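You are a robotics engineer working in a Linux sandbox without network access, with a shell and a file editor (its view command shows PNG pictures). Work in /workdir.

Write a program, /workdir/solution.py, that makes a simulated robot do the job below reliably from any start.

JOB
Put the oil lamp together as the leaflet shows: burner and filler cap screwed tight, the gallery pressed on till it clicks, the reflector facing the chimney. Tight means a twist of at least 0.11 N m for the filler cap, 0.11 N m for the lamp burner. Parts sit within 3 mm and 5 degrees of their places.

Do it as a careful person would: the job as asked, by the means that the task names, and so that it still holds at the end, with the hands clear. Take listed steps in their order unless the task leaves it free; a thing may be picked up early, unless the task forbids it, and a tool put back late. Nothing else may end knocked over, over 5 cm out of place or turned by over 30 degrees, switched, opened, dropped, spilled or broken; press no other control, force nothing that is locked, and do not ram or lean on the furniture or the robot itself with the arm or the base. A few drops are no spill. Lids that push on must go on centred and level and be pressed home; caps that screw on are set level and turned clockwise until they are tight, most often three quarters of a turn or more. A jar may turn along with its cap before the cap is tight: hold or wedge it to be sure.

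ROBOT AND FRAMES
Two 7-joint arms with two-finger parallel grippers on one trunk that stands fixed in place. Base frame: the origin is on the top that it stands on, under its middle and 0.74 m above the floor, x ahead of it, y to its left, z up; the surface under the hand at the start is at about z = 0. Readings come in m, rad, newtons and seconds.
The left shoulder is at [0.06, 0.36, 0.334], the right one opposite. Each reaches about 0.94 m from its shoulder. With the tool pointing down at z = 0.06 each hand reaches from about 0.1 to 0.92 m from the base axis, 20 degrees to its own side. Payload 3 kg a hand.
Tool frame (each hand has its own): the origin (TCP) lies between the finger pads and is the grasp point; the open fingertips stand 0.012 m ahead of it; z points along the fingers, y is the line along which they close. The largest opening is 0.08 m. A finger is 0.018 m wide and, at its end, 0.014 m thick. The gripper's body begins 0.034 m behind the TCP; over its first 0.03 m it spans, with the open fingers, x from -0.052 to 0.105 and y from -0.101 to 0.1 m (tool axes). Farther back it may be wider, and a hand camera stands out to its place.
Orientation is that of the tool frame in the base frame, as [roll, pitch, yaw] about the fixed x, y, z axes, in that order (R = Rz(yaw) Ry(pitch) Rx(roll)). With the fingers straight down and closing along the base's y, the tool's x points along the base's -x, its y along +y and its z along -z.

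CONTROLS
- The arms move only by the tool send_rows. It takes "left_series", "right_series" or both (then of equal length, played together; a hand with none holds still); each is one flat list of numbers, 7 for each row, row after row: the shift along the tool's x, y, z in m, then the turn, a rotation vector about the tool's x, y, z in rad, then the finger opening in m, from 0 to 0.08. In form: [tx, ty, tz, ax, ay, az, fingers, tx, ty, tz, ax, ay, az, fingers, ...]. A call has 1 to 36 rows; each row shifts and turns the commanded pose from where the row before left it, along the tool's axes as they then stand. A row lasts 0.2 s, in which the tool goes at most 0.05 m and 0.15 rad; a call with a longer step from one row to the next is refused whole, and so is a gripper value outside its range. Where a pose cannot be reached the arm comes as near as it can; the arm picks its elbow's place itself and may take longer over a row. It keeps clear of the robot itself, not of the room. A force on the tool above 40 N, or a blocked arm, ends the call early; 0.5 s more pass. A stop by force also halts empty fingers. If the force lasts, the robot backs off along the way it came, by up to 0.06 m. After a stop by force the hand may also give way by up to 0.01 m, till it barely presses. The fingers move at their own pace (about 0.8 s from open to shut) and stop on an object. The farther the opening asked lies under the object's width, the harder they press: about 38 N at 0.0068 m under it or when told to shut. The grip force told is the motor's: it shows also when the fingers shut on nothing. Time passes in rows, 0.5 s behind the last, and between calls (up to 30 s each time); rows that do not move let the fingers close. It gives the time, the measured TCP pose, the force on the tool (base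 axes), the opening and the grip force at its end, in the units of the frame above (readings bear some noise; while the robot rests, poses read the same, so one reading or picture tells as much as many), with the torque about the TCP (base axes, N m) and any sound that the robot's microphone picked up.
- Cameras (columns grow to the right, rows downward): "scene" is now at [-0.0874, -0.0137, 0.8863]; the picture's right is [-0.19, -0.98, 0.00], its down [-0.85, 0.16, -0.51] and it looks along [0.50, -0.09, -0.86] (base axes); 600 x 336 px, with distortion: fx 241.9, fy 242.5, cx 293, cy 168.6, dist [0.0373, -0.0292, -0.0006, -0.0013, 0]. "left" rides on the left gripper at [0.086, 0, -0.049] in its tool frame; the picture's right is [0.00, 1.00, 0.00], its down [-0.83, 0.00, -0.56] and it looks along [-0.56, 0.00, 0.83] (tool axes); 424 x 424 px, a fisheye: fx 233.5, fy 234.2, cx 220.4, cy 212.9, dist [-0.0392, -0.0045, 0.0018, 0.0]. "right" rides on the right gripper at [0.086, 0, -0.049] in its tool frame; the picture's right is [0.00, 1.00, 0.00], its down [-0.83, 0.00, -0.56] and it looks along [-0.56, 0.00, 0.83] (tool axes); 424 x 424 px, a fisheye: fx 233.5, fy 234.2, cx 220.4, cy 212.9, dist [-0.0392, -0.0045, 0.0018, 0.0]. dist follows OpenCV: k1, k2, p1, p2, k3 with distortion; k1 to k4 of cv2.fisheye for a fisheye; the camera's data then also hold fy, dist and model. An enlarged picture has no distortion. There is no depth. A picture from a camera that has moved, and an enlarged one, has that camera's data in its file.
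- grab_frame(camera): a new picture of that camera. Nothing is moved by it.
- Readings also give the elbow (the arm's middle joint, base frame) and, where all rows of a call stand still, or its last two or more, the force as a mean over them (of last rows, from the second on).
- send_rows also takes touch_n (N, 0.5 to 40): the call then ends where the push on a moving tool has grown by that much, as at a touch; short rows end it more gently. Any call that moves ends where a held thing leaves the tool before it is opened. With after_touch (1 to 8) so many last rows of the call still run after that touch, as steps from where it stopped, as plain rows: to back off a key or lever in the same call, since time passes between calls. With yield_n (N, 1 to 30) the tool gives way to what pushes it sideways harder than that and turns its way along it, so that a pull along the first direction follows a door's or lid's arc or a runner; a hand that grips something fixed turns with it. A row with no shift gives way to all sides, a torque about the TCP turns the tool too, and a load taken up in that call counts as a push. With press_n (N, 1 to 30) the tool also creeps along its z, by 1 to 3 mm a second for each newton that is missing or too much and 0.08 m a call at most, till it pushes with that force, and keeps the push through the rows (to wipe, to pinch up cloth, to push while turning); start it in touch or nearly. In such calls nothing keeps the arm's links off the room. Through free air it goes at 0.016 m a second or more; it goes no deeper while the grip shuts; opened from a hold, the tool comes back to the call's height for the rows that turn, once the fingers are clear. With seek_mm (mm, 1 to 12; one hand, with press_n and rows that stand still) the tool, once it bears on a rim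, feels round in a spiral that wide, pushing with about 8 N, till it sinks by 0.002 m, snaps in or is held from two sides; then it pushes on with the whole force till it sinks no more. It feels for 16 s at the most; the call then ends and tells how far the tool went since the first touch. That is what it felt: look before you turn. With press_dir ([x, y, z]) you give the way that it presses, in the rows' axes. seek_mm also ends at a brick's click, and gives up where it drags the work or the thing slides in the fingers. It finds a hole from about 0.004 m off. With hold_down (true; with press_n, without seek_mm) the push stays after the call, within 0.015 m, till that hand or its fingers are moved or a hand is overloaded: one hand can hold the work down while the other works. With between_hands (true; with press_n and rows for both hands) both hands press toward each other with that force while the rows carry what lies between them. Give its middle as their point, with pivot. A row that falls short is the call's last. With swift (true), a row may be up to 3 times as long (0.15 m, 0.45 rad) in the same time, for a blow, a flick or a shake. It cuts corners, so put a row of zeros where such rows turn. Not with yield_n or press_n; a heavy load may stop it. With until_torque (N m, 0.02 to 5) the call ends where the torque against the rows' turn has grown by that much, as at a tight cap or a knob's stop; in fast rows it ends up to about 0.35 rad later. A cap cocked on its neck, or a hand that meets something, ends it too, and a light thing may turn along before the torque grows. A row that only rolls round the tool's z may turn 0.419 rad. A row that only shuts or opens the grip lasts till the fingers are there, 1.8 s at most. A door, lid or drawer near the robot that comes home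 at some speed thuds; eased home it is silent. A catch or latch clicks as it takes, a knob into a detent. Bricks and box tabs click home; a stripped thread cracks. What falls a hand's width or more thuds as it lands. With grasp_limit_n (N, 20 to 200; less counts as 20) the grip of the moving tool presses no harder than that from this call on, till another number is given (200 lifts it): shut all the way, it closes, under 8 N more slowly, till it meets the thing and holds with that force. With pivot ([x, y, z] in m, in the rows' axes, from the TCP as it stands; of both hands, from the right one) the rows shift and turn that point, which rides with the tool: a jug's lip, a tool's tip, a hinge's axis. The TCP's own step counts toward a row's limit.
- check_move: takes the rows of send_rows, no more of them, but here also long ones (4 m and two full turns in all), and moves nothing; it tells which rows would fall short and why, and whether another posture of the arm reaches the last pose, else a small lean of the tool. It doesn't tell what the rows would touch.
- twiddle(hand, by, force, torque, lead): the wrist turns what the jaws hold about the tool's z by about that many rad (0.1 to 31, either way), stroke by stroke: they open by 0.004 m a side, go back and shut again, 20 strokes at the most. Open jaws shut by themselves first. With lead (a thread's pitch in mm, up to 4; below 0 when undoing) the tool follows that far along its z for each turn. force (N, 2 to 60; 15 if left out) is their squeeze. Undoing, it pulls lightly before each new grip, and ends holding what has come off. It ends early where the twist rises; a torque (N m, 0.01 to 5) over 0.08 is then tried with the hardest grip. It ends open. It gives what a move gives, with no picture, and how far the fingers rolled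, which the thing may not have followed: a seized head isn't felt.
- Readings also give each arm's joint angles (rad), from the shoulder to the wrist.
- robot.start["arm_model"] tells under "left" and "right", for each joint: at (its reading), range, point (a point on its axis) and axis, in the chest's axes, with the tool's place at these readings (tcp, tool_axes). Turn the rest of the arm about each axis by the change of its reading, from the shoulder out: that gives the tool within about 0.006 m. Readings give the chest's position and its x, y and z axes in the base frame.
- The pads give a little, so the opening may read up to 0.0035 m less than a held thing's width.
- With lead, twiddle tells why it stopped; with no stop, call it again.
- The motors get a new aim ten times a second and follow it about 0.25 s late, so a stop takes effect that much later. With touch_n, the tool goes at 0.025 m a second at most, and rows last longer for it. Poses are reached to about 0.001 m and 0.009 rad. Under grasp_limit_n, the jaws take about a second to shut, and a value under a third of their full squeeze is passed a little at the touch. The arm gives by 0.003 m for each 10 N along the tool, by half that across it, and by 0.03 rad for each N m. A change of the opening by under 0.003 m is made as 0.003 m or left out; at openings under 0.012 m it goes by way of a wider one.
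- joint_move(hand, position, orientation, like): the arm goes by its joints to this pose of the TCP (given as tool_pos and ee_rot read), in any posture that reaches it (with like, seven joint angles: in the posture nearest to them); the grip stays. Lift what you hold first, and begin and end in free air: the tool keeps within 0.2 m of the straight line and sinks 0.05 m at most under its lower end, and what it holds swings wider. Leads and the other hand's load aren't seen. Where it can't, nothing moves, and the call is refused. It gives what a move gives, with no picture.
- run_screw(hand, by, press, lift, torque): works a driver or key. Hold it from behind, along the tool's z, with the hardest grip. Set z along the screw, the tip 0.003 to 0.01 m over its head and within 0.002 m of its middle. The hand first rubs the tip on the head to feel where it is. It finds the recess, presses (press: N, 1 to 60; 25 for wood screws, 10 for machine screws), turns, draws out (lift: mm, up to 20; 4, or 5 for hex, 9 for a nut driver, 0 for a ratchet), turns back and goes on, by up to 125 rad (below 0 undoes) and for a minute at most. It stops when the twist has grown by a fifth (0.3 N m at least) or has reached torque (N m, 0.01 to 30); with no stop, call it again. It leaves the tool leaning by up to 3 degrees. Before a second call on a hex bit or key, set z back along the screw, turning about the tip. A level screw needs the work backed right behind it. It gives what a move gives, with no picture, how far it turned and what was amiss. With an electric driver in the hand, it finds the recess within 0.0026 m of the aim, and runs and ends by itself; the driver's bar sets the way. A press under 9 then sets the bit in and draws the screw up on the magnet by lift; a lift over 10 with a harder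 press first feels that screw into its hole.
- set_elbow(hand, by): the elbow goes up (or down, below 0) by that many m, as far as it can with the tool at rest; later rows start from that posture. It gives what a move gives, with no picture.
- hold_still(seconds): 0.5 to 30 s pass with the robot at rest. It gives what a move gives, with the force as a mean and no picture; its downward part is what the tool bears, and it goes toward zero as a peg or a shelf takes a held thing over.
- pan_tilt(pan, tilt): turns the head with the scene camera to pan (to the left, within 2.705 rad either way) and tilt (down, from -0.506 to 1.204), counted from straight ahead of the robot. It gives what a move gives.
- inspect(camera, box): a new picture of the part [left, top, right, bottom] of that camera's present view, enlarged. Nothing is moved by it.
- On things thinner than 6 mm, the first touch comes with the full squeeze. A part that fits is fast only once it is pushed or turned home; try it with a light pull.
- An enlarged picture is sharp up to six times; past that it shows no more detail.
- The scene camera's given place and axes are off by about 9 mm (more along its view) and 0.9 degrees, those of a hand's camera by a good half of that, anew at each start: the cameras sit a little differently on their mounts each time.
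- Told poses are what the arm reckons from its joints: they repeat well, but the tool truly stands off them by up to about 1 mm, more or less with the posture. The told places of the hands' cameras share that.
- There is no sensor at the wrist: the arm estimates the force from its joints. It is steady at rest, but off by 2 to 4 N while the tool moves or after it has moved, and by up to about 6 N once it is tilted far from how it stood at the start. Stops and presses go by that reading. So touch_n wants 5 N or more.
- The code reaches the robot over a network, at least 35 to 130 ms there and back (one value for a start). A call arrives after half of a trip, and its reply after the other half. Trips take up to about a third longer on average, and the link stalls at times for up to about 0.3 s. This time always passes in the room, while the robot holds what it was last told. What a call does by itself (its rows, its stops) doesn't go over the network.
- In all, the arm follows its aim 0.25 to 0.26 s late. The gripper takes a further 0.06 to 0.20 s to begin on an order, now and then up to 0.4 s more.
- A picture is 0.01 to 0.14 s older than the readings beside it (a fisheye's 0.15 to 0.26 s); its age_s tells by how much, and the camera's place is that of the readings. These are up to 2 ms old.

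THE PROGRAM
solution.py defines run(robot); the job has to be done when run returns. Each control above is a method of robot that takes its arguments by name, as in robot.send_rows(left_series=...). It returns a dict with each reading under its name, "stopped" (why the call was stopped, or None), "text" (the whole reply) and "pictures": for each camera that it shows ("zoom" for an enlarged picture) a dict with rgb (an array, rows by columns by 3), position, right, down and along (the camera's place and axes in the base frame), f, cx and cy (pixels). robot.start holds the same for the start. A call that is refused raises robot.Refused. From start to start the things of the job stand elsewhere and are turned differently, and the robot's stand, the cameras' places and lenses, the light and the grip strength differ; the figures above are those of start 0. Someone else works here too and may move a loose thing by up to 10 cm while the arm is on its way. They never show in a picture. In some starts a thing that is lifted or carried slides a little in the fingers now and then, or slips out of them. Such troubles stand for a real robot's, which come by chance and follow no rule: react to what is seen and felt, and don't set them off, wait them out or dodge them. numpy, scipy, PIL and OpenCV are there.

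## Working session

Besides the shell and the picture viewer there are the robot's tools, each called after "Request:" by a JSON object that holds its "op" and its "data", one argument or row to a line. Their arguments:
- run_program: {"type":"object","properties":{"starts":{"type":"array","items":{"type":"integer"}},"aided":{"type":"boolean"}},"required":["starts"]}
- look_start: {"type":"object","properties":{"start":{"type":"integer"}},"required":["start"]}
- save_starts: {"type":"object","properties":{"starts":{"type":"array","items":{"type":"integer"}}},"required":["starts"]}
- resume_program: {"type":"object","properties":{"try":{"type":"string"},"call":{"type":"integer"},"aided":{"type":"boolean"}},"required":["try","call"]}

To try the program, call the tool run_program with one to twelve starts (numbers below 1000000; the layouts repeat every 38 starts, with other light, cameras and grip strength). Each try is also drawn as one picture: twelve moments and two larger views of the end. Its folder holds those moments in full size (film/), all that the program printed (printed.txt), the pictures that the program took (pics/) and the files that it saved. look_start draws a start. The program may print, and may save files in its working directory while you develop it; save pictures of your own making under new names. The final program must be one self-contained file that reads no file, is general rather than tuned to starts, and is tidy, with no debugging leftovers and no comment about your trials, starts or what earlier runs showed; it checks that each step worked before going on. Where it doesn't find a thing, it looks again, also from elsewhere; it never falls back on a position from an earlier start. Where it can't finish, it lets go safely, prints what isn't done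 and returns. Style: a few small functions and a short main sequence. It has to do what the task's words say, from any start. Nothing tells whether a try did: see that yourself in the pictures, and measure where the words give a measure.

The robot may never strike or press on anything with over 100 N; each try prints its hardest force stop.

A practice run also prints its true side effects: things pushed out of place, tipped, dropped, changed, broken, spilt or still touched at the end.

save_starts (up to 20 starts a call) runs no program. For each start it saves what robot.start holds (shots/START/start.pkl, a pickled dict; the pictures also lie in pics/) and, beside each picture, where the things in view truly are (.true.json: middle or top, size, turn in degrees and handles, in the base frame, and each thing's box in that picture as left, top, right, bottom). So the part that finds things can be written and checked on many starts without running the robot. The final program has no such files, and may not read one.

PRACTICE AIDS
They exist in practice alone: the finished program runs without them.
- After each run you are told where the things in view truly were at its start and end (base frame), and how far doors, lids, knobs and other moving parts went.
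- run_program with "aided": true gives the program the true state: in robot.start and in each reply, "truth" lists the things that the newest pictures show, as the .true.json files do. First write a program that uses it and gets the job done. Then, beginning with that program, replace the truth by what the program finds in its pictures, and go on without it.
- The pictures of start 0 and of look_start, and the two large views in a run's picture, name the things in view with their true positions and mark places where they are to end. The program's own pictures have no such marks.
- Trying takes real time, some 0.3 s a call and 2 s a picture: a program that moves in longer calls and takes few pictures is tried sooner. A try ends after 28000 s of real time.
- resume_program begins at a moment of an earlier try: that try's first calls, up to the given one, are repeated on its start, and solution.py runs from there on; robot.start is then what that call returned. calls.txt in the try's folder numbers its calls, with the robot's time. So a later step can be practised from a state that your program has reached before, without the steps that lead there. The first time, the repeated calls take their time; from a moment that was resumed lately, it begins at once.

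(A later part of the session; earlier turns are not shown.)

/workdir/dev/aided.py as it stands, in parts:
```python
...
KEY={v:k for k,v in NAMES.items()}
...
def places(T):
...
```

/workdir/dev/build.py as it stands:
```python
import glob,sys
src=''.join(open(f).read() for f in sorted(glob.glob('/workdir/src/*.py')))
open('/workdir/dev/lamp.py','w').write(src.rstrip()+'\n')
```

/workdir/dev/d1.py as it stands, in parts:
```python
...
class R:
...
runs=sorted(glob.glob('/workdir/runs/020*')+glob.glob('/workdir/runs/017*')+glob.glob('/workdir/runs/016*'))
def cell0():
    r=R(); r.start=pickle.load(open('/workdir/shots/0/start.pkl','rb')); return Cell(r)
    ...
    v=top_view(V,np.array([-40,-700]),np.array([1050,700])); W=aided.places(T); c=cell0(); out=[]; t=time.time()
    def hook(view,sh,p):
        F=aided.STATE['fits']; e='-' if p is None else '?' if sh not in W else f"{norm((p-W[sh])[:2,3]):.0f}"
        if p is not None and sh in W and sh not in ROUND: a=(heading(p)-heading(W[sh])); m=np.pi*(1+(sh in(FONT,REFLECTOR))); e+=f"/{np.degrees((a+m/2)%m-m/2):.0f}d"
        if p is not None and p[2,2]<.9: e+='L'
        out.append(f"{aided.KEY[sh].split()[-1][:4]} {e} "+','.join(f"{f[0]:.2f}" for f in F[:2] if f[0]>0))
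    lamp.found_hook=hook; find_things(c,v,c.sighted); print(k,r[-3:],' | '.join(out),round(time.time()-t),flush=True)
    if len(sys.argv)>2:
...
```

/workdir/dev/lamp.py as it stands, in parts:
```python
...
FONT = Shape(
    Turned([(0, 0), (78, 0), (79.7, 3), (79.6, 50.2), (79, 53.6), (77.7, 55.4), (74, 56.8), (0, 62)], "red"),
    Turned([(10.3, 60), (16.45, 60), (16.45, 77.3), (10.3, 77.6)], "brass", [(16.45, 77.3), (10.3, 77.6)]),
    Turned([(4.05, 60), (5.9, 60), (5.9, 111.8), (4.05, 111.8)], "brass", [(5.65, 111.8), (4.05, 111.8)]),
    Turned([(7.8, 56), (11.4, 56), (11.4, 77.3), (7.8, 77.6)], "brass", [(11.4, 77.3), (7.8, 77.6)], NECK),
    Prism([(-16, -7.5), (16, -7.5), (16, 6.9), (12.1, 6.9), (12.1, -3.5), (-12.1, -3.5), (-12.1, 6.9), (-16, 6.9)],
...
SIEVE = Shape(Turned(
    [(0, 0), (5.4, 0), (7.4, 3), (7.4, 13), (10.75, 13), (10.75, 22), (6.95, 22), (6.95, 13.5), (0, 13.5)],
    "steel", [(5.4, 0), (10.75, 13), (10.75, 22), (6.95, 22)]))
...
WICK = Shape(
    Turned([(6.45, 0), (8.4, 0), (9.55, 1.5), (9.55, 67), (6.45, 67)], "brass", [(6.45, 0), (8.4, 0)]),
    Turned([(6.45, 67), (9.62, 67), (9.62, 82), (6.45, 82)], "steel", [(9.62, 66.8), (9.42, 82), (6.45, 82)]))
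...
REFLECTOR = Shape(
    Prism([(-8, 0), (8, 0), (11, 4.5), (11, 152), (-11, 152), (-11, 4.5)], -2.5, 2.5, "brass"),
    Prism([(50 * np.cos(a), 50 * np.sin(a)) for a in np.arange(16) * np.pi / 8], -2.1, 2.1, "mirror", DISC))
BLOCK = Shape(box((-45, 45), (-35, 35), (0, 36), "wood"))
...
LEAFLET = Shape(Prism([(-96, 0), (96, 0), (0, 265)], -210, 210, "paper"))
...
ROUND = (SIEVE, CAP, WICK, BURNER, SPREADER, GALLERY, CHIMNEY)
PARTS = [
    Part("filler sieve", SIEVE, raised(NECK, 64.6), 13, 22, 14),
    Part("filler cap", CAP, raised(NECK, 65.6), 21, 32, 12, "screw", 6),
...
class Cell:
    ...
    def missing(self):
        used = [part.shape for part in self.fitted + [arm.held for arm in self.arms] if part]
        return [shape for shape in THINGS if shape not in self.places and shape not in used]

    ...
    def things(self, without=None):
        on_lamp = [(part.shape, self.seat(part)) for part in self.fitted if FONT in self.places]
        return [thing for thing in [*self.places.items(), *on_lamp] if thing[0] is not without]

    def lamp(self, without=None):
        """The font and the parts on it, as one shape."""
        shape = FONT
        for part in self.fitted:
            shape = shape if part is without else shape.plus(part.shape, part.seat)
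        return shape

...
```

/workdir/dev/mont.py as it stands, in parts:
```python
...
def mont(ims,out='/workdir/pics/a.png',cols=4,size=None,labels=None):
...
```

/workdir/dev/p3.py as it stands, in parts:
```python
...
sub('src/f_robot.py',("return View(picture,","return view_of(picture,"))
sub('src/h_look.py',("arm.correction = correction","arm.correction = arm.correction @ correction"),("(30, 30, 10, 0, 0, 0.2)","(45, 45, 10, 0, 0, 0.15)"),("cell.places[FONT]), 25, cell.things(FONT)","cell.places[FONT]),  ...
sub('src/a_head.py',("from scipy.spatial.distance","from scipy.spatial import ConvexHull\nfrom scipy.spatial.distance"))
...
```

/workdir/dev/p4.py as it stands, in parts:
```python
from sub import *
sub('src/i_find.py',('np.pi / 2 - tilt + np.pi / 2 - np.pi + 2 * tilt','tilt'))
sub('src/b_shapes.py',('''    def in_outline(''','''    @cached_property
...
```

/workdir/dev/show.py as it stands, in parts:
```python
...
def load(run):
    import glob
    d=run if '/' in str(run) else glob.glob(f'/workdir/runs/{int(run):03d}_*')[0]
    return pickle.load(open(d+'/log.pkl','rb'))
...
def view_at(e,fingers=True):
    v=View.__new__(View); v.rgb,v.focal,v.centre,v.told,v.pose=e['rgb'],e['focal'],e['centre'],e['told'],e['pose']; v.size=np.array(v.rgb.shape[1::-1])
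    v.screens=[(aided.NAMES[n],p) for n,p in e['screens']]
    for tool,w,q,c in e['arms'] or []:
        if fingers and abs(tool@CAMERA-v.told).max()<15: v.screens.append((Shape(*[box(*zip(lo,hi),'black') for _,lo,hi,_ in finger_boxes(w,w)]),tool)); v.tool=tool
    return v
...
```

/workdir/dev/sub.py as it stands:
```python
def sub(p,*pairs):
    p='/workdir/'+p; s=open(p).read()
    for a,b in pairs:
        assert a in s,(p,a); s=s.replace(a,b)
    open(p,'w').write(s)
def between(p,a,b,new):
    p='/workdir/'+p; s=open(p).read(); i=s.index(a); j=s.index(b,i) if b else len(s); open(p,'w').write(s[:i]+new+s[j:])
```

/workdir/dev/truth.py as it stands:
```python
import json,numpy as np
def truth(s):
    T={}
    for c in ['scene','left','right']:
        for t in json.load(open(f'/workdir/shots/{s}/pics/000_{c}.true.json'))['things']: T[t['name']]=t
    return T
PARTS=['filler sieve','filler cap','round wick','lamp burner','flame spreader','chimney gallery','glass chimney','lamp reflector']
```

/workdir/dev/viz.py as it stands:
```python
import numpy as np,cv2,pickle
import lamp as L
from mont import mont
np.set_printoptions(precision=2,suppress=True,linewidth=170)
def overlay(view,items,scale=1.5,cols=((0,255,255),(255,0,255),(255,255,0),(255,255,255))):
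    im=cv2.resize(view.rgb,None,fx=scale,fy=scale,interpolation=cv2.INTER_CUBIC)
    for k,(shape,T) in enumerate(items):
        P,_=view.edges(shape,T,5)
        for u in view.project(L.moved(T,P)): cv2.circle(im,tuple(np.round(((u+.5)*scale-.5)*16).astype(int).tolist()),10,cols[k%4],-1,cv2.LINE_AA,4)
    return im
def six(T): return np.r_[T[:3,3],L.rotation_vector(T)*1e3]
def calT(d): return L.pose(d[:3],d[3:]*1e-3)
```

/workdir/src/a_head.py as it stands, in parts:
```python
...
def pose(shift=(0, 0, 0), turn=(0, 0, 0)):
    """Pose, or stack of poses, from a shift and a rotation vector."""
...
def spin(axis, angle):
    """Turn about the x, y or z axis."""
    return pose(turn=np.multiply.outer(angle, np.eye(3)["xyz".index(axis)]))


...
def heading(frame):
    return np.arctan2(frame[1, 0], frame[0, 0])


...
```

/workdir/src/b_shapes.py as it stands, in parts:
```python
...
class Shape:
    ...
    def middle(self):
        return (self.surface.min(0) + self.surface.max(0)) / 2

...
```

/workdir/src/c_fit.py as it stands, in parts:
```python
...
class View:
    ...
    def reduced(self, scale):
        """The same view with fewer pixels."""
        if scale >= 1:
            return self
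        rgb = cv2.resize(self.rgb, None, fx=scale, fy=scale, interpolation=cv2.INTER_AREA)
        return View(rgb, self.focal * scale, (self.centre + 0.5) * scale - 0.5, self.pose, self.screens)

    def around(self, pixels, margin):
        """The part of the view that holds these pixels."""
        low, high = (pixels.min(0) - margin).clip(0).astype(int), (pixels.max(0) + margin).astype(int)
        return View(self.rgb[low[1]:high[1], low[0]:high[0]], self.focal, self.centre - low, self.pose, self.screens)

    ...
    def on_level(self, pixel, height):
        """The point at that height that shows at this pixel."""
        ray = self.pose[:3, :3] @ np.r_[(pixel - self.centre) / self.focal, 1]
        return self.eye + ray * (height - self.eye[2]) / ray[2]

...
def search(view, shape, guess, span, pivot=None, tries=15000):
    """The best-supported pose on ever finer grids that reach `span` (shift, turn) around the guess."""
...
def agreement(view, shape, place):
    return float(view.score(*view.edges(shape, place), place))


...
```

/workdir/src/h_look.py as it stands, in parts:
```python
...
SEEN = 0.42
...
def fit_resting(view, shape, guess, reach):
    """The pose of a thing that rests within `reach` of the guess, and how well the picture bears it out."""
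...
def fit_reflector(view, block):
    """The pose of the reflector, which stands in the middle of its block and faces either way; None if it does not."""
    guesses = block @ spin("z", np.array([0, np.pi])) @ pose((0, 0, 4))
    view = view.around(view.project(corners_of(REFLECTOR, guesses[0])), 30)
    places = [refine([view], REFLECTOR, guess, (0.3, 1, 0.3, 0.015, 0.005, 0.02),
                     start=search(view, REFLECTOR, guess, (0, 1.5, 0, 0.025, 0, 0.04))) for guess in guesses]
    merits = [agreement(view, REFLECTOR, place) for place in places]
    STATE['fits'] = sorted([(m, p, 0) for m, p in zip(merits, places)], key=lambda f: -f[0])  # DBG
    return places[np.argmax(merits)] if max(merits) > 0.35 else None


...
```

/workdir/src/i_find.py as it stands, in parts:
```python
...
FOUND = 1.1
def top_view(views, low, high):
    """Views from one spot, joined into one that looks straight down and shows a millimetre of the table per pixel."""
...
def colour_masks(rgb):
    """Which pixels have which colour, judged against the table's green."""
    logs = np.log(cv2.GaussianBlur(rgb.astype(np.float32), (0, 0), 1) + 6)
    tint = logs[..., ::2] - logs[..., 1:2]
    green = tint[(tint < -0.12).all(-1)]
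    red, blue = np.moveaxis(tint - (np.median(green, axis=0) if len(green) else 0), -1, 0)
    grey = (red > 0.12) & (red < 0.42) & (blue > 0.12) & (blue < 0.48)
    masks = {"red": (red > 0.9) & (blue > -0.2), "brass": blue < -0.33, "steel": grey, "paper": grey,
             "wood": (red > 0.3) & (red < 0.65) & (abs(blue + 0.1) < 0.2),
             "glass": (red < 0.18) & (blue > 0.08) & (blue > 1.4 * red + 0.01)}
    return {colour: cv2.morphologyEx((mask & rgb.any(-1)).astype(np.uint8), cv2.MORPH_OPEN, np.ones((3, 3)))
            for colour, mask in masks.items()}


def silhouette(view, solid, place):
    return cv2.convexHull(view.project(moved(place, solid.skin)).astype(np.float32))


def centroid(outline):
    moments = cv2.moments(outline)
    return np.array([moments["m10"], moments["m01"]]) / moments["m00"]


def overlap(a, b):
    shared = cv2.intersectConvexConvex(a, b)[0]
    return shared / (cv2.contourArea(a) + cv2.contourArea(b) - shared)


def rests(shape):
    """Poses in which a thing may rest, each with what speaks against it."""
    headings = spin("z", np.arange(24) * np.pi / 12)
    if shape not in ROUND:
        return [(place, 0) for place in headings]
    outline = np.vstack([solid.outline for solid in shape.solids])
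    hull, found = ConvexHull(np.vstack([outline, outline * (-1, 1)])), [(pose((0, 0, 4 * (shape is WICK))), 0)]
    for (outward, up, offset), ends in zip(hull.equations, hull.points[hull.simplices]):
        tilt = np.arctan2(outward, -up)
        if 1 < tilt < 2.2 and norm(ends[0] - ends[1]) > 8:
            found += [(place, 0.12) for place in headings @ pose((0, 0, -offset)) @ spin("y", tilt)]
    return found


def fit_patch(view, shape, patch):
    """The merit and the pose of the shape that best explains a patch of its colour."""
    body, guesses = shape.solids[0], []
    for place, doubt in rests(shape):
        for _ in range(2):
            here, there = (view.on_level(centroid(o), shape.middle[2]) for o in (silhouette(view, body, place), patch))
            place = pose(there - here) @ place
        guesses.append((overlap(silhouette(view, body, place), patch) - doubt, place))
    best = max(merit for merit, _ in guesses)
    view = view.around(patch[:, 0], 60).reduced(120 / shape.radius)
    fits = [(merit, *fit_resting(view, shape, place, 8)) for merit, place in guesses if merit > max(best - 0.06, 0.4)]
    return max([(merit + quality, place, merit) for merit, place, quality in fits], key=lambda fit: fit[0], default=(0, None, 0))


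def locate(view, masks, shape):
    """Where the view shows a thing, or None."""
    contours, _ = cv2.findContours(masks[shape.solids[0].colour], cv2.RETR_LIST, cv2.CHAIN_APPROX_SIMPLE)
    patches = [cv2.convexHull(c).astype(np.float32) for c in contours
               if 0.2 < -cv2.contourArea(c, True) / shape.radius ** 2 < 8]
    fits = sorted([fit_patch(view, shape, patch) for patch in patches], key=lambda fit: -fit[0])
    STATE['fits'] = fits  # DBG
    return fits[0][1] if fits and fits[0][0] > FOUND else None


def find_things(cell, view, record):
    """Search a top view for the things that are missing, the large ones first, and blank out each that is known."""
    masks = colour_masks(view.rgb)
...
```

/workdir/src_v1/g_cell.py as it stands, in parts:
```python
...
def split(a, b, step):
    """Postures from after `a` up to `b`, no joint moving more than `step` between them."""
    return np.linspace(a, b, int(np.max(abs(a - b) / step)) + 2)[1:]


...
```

View /workdir/pics/a.png

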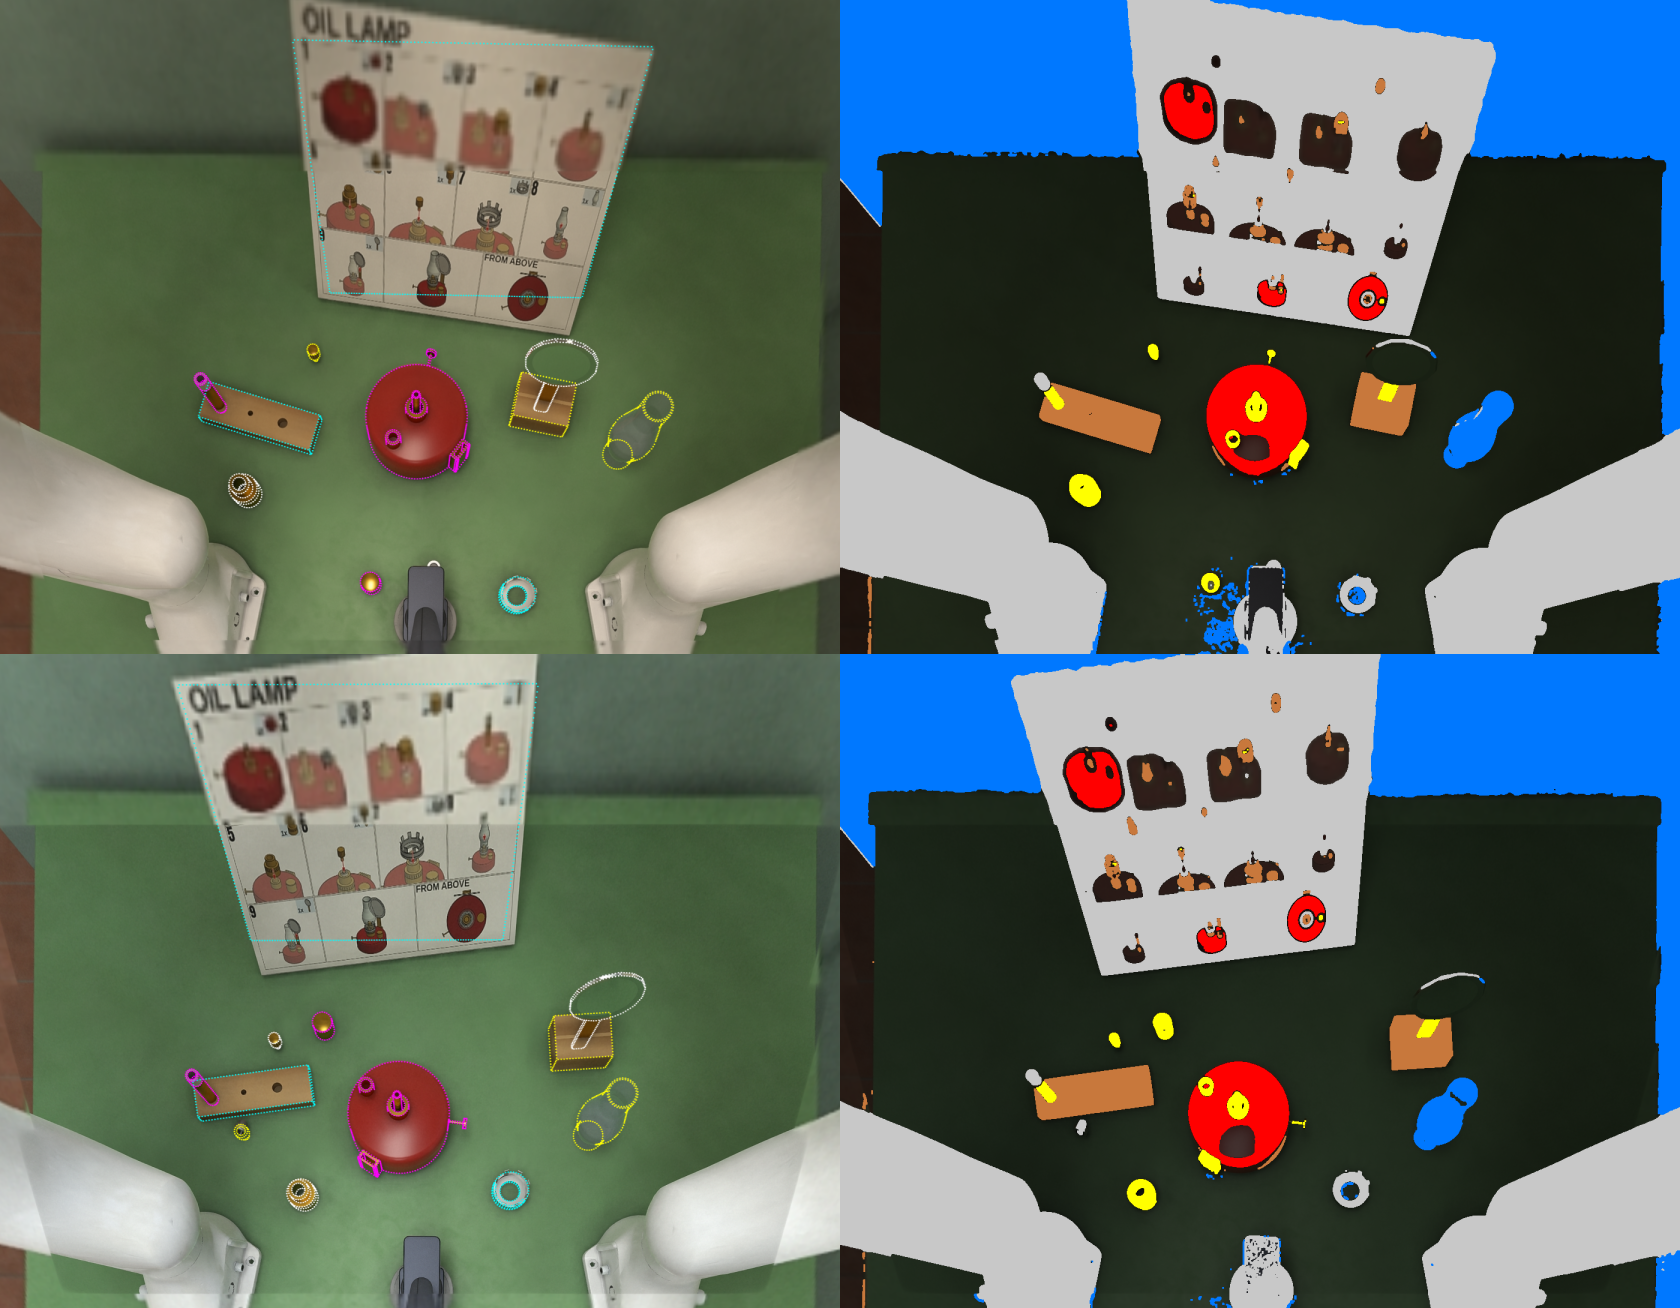

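```bash
cd /workdir/dev; cat > p5.py <<'E'
from sub import *
between('src/i_find.py','def rests(',None,'''def rests(shape):
    """Poses in which a thing may rest, each with what speaks against it."""
    count = 96 if shape is LEAFLET else 24
    headings = spin("z", np.arange(count) * 2 * np.pi / count)
    if shape not in ROUND:
        return [(place, 0) for place in headings]
    outline = np.vstack([solid.outline for solid in shape.solids])
    hull, found = ConvexHull(np.vstack([outline, outline * (-1, 1)])), [(pose((0, 0, 4 * (shape is WICK))), 0)]
    for (outward, up, offset), ends in zip(hull.equations, hull.points[hull.simplices]):
        tilt = np.arctan2(outward, -up)
        if 1 < tilt < 2.2 and norm(ends[0] - ends[1]) > 8:
            found += [(place, 0.1) for place in headings @ pose((0, 0, -offset)) @ spin("y", tilt)]
    return found


def fit_patch(view, shape, patch):
    """The merit and the pose of the shape that best explains a patch of its colour."""
    body, guesses = shape.solids[0], []
    for place, doubt in rests(shape):
        for _ in range(2):
            here, there = (view.on_level(centroid(o), shape.middle[2]) for o in (silhouette(view, body, place), patch))
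            place = pose(there - here) @ place
        guesses.append((overlap(silhouette(view, body, place), patch), doubt, place))
    least = max(0.45, max(guess[0] for guess in guesses) - (0.2 if shape in ROUND else 0.04))
    view = view.around(patch[:, 0], 60).reduced(120 / shape.radius)
    fits = [(share - doubt + quality, place, share) for share, doubt, guess in guesses if share > least
            for place, quality in [fit_resting(view, shape, guess, 5 + shape.radius / 15)]]
    STATE['hyp'] = fits  # DBG
    return max(fits, key=lambda fit: fit[0], default=(0, None, 0))


def patches_of(cell, view, mask, colour):
    """Outlines of the patches in a colour's mask that no known thing explains."""
    for shape, place in cell.things():
        for solid in shape.solids:
            if solid.colour == colour or solid.colour not in ("wood", "glass", "brass"):
                outline = silhouette(view, solid, place).astype(np.int32)
                cv2.polylines(cv2.fillConvexPoly(mask, outline, 0), [outline], True, 0, 9)
    contours, _ = cv2.findContours(mask, cv2.RETR_LIST, cv2.CHAIN_APPROX_SIMPLE)
    return [cv2.convexHull(contour).astype(np.float32) for contour in contours if cv2.contourArea(contour, True) < -50]


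def find_things(cell, view, record):
    """Search a top view for the things that are missing, colour by colour, and record where each one is."""
    for colour, mask in colour_masks(view.rgb).items():
        view.screens, patches = cell.things(), patches_of(cell, view, mask, colour)
        fits = [(*fit_patch(view, shape, patch), shape, index) for index, patch in enumerate(patches)
                for shape in cell.missing() if shape.solids[0].colour == colour and shape is not REFLECTOR
                and 0.15 < cv2.contourArea(patch) / shape.radius ** 2 < 8]
        for merit, place, share, shape, index in sorted(fits, key=lambda fit: -fit[0]):
            found_hook(view, shape, place, merit, share, patches[index] is not None and shape not in cell.places)  # DBG
            if merit > FOUND and patches[index] is not None and shape not in cell.places:
                record(shape, place)
                patches[index] = None
        if colour == "wood" and BLOCK in cell.places and REFLECTOR in cell.missing():
            place, quality = fit_reflector(view, cell.places[BLOCK])
            found_hook(view, REFLECTOR, place, quality, 0, True)  # DBG
            if quality > SEEN:
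                record(REFLECTOR, place)


''')
sub('src/i_find.py',('''    masks = {"red": (red > 0.9) & (blue > -0.2), "brass": blue < -0.33, "steel": grey, "paper": grey,
             "wood": (red > 0.3) & (red < 0.65) & (abs(blue + 0.1) < 0.2),
             "glass": (red < 0.18) & (blue > 0.08) & (blue > 1.4 * red + 0.01)}''','''    masks = {"paper": grey, "red": (red > 0.9) & (blue > -0.2), "wood": (red > 0.3) & (red < 0.65) & (abs(blue + 0.1) < 0.2),
             "glass": (red < 0.18) & (blue > 0.08) & (blue > 1.4 * red + 0.01), "brass": blue < -0.33, "steel": grey}'''))
sub('src/h_look.py',('''    STATE['fits'] = sorted([(m, p, 0) for m, p in zip(merits, places)], key=lambda f: -f[0])  # DBG
    return places[np.argmax(merits)] if max(merits) > 0.35 else None''','''    STATE['other'] = min(merits)  # DBG
    return places[np.argmax(merits)], max(merits)'''),("stands in the middle of its block and faces either way; None if it does not.","stands in the middle of its block and may face either way, and its agreement."))
between('dev/d1.py','    def hook(','    lamp.found_hook','''    def hook(view,sh,p,merit,share,free):
        if not free or merit<.85 and sh is not REFLECTOR: return
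        e='?' if sh not in W else f"{norm((p-W[sh])[:2,3]):.0f}"
        if sh in W and sh not in ROUND: a=(heading(p)-heading(W[sh])); m=np.pi*(1+(sh in(FONT,REFLECTOR))); e+=f"/{np.degrees((a+m/2)%m-m/2):.0f}d"
        if p[2,2]<.9: e+='L'
        out.append(f"{aided.KEY[sh].split()[-1][:4]} {e} {share:.2f}+{merit-share:.2f}".replace('0.','.'))
''')
sub('dev/d1.py',("print(k,r[-3:],","print(k,r[-3:],[aided.KEY[s] for s in c.missing()],"))
E
python3 p5.py; python3 build.py; (python3 d1.py "range(0,12)" > d1a.txt &  python3 d1.py "range(12,24)" > d1b.txt; wait); cat d1a.txt d1b.txt; cat > d2.py <<'E'
from d1 import *
LOG,T=load('/workdir/runs/020_start113'); ims=[]; W=aided.places(T)
print(T['filler sieve'])
for V in ([view_at(e,False) for e in LOG if e['tag'] in('A',)],[view_at(e,False) for e in LOG if e['tag']=='hand'][:1]):
    p=W[SIEVE][:2,3]; v=top_view(V,p-50,p+50); c=cell0(); m=colour_masks(v.rgb)['steel']; P=patches_of(c,v,m,'steel')
    for patch in P:
        fit_patch(v,SIEVE,patch); H=sorted(aided.STATE['hyp'],key=lambda f:-f[0]); print([(round(a,2),round(s,2),round(np.degrees(np.arccos(b[2,2]))),round(np.degrees(np.arctan2(b[1,2],b[0,2])))) for a,b,s in H[:6]+[h for h in H if h[1][2,2]>.9]])
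    ims+=[overlay(v,[],4),overlay(v,[(SIEVE,H[0][1])],4),cv2.resize(np.dstack([m*255]*3),None,fx=4,fy=4)]
mont(ims,cols=3)
E
python3 d2.py
```

```text
0 t10 [] leaf 55/-1d .76+.58 | font 19/-0d .90+.83 | rack 19/-0d .86+.89 | bloc 22/-0d .91+.77 | refl 23/1d .00+.52 | chim 19 .96+.43 | cap 19 .81+.97 | burn 17 .92+.81 | spre 19 .61+.94 | wick 17 .53+.89 | siev 19 .91+.93 | gall 22 .97+.80 22
1 t26 [] leaf 70/2d .75+.56 | font 9/1d .94+.72 | rack 9/1d .85+.88 | bloc 8/1d .96+.73 | refl 8/1d .00+.51 | chim 13 .96+.43 | cap 5 .93+.95 | burn 13 .96+.83 | spre 11 .83+.87 | wick 10 .60+.88 | gall 12 .94+.83 | siev 12 .82+.80 29
2 t33 [] leaf 47/1d .80+.67 | font 6/-0d .88+.80 | rack 13/0d .93+.85 | bloc 8/0d .93+.80 | refl 6/1d .00+.51 | chim 6 .96+.69 | cap 6 .81+.94 | burn 9 .89+.87 | spre 12 .76+.89 | wick 14 .55+.87 | gall 10 .95+.72 | siev 9 .78+.77 34
3 rt5 [] leaf 16/-1d .88+.67 | font 5/-1d .90+.85 | rack 4/-1d .93+.89 | bloc 6/-1d .93+.86 | refl 5/-0d .00+.56 | chim 6 .97+.63 | cap 3 .88+.95 | burn 4 .90+.86 | spre 4 .78+.92 | wick 3 .60+.89 | gall 6 .97+.85 | siev 2 .66+.77 20
4 t38 [] leaf 24/0d .94+.70 | font 13/1d .92+.82 | rack 15/1d .98+.90 | bloc 16/-0d .89+.76 | refl 16/1d .00+.52 | chim 16 .98+.71 | cap 16 .90+.95 | burn 13 .92+.85 | spre 13 .76+.92 | wick 14 .57+.91 | gall 17 .97+.74 | siev 10 .72+.66 22
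5 t48 [] leaf 73/0d .79+.54 | font 9/0d .91+.86 | rack 7/0d .84+.90 | bloc 9/0d .92+.79 | refl 9/0d .00+.52 | chim 8 .97+.42 | cap 7 .82+.97 | burn 5 .94+.82 | spre 7 .69+.94 | wick 7 .55+.89 | siev 7 .90+.90 | gall 9 .97+.81 22
6 t49 [] leaf 41/-0d .92+.70 | font 26/-1d .94+.84 | rack 31/0d .98+.86 | bloc 31/-0d .97+.79 | refl 32/-1d .00+.45 | chim 25 .97+.59 | cap 28 .86+.96 | burn 37 .97+.84 | spre 33 .79+.88 | wick 33 .56+.87 | siev 28 .89+.90 | gall 31 .97+.76 26
7 t55 [] leaf 19/-0d .83+.67 | font 15/-1d .90+.82 | rack 20/-1d .88+.86 | bloc 18/-0d .95+.77 | refl 18/-1d .00+.57 | chim 14 .95+.47 | cap 21 .86+.92 | burn 26 .90+.82 | spre 26 .81+.84 | wick 23 .55+.83 | gall 20 .91+.78 | siev 28 .65+.62 18
8 t60 ['filler cap'] leaf 18/4d .73+.59 | font 24/1d .90+.81 | rack 19/-0d .88+.89 | bloc 24/0d .90+.76 | refl 24/1d .00+.58 | chim 24 .97+.59 | burn 17 .88+.91 | spre 19 .79+.87 | wick 319 .73+.80 | cap 298L .53+.55 | siev 258 .95+.93 | gall 19 .98+.85 21
9 t62 ['lamp leaflet'] leaf 744/-20d .61+.40 | leaf 695/38d .59+.40 | font 19/0d .89+.81 | rack ? .95+.88 | bloc 19/1d .93+.80 | refl 18/1d .00+.57 | chim 18 .96+.62 | cap 18 .81+.97 | burn 22 .91+.83 | spre 24 .83+.89 | wick 24 .57+.86 | gall 16 .96+.85 | siev 439 .75+.80 15
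10 t64 [] leaf 56/-0d .84+.67 | font 32/-0d .92+.74 | bloc 34/-1d .96+.76 | rack 37/-0d .85+.86 | refl 34/-0d .00+.49 | chim 25 .96+.44 | cap 36 .90+.95 | burn 35 .92+.82 | spre 35 .78+.84 | wick 36 .58+.85 | gall 30 .95+.83 | siev 34 .81+.81 34
11 t74 [] leaf 26/-1d .80+.61 | font 16/1d .93+.80 | rack 19/-1d .89+.88 | bloc 17/0d .85+.79 | refl 17/1d .00+.52 | chim 15 .97+.61 | cap 22 .93+.95 | burn 20 .95+.82 | spre 16 .79+.90 | wick 20 .58+.87 | gall 16 .95+.83 | siev 21 .63+.81 19
12 100 [] leaf 81/-1d .78+.55 | font 17/-1d .92+.81 | rack 18/-1d .94+.88 | bloc 15/-1d .95+.81 | refl 16/-0d .00+.55 | chim 13 .98+.56 | cap 14 .80+.97 | burn 17 .92+.82 | spre 18 .81+.87 | wick 19 .58+.86 | gall 12 .96+.83 | siev 477 .63+.79 24
13 102 [] leaf 72/-2d .81+.58 | font 13/-0d .91+.77 | rack 15/-1d .86+.90 | bloc 11/-1d .93+.76 | refl 12/-0d .00+.50 | chim 13 .96+.42 | cap 12 .89+.94 | burn 17 .95+.82 | spre 15 .84+.87 | wick 16 .60+.87 | gall 13 .95+.83 | siev 15 .78+.79 27
14 110 [] leaf 8/-0d .84+.60 | font 6/-1d .89+.85 | bloc 9/-0d .94+.82 | rack ? .87+.88 | refl 9/-0d .00+.55 | chim 8 .97+.66 | burn 5 .91+.92 | cap 6 .82+.96 | spre 9 .82+.86 | wick 8 .54+.84 | siev 6 .92+.92 | gall 7 .97+.82 18
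16 113 [] leaf 10/-2d .81+.60 | font 14/-1d .92+.77 | rack 12/-0d .84+.90 | bloc 16/-0d .93+.77 | refl 15/-0d .00+.52 | chim 16 .98+.53 | cap 12 .91+.96 | burn 12 .92+.87 | spre 12 .82+.89 | wick 11 .57+.86 | gall 16 .95+.83 | siev 20 .60+.60 18
17 t76 [] leaf 12/0d .85+.66 | font 8/1d .92+.82 | rack 9/1d .97+.91 | bloc 6/0d .89+.76 | refl 5/1d .00+.57 | chim 6 .98+.72 | cap 6 .88+.95 | burn 9 .92+.85 | spre 8 .79+.92 | wick 10 .58+.89 | gall 6 .97+.73 | siev 13 .72+.66 20
18 t77 [] leaf 12/0d .84+.64 | font 22/1d .90+.81 | rack 25/0d .85+.87 | bloc ? .90+.74 | refl 20/1d .00+.49 | chim 19 .96+.37 | cap 22 .89+.95 | burn 24 .94+.79 | spre 22 .82+.87 | wick 26 .60+.89 | gall 24 .91+.70 | siev 23 .72+.70 23
19 t79 [] leaf 16/-2d .75+.60 | font 6/-1d .91+.87 | rack 4/-1d .91+.88 | bloc 9/-1d .91+.80 | refl 8/-0d .00+.56 | chim 8 .97+.50 | cap 5 .92+.94 | spre 3 .78+.94 | burn 4 .71+.92 | wick 4 .55+.86 | siev 3 .84+.84 | gall 11 .88+.71 19
21 t87 [] leaf 4/-1d .84+.65 | font 14/-1d .93+.86 | rack 11/-0d .99+.89 | bloc 14/-1d .97+.86 | refl 14/-1d .00+.54 | chim 16 .98+.60 | cap 12 .83+.96 | burn 11 .93+.84 | spre 13 .76+.89 | wick 11 .53+.86 | siev 12 .90+.90 | gall 14 .97+.76 25
23 t99 [] leaf 24/-1d .87+.65 | font 8/-2d .95+.83 | bloc 2/-1d .91+.81 | rack 12/-1d .83+.85 | refl 3/-0d .00+.53 | chim 1 .97+.49 | cap 21 .95+.94 | burn 16 .96+.83 | spre 9 .77+.96 | wick 15 .52+.87 | siev 9 .94+.94 | gall 6 .95+.83 22
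{'name': 'filler sieve', 'centre': [0.269, 0.297, 0.009], 'size': [0.022, 0.022, 0.022], 'yaw': -52.0, 'tilt': 73, 'foot_top_z': [-0.006, 0.025]}
[(1.11, 0.54, 0, 0), (1.03, 0.52, 71, 158), (1.03, 0.52, 71, 171), (1.03, 0.51, 71, 165), (0.98, 0.52, 71, 153), (0.98, 0.55, 71, -7), (1.11, 0.54, 0, 0)]
[(1.12, 0.49, 0, 0), (0.94, 0.46, 90, 63), (0.86, 0.46, 90, -173), (0.86, 0.47, 90, -166), (0.85, 0.45, 90, -171), (0.84, 0.45, 90, 7), (1.12, 0.49, 0, 0)]
```

View /workdir/pics/a.png

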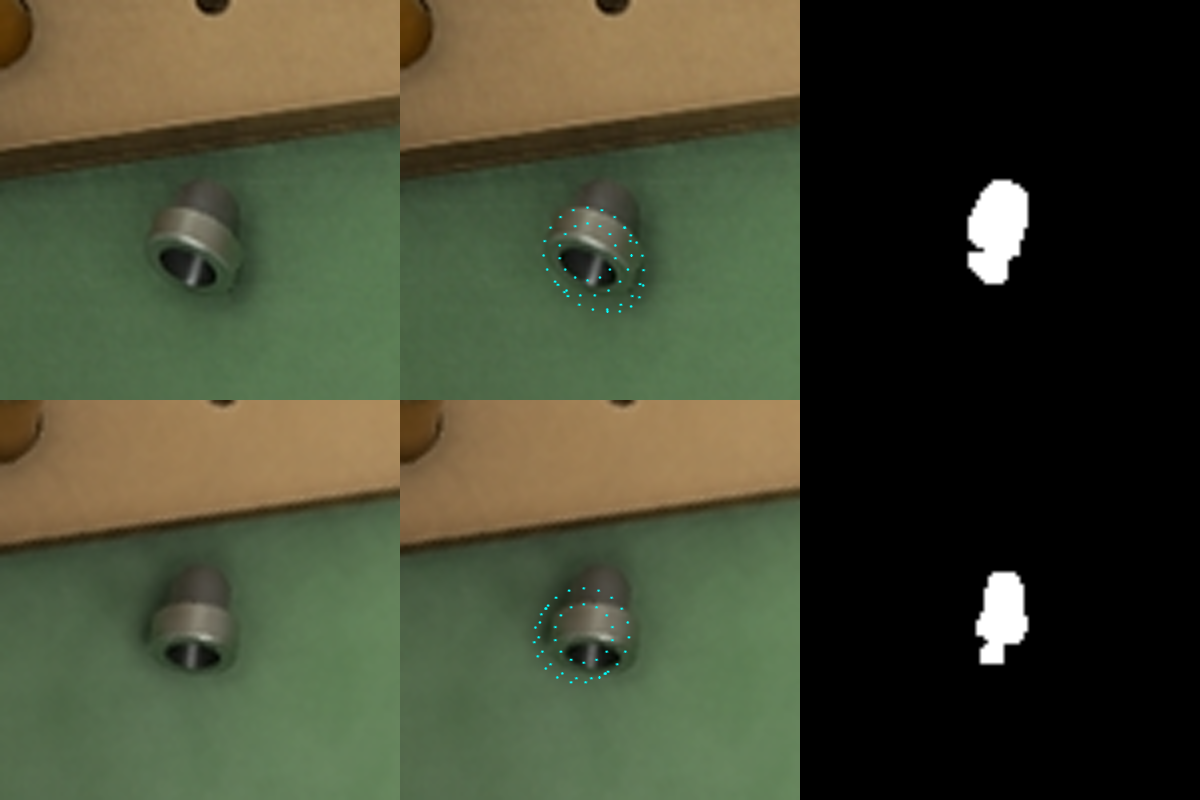

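```bash
cd /workdir/dev; cat > d3.py <<'E'
from d1 import *
import truth
print(set((tuple(truth.truth(s)['lamp leaflet']['size'])) for s in range(38)))
ims=[]
for k in (8,9,12,13,17,19):
    r=runs[k]; LOG,T=load(r); V=[view_at(e,False) for e in LOG if e['tag'] in('A','tile','scene','Ascene')][:10]
    v=top_view(V,np.array([-40,-700]),np.array([1300,700])); W=aided.places(T); f=search(v.reduced(.5),FONT,W[FONT],(35,35,0,0,0,.05)); d=pose((f-W[FONT])[:3,3])
    ims.append(overlay(v.reduced(.4),[(LEAFLET,d@W[LEAFLET])],1))
mont(ims,cols=3)
E
python3 d3.py
```

```text
{(0.42, 0.193, 0.265)}
```

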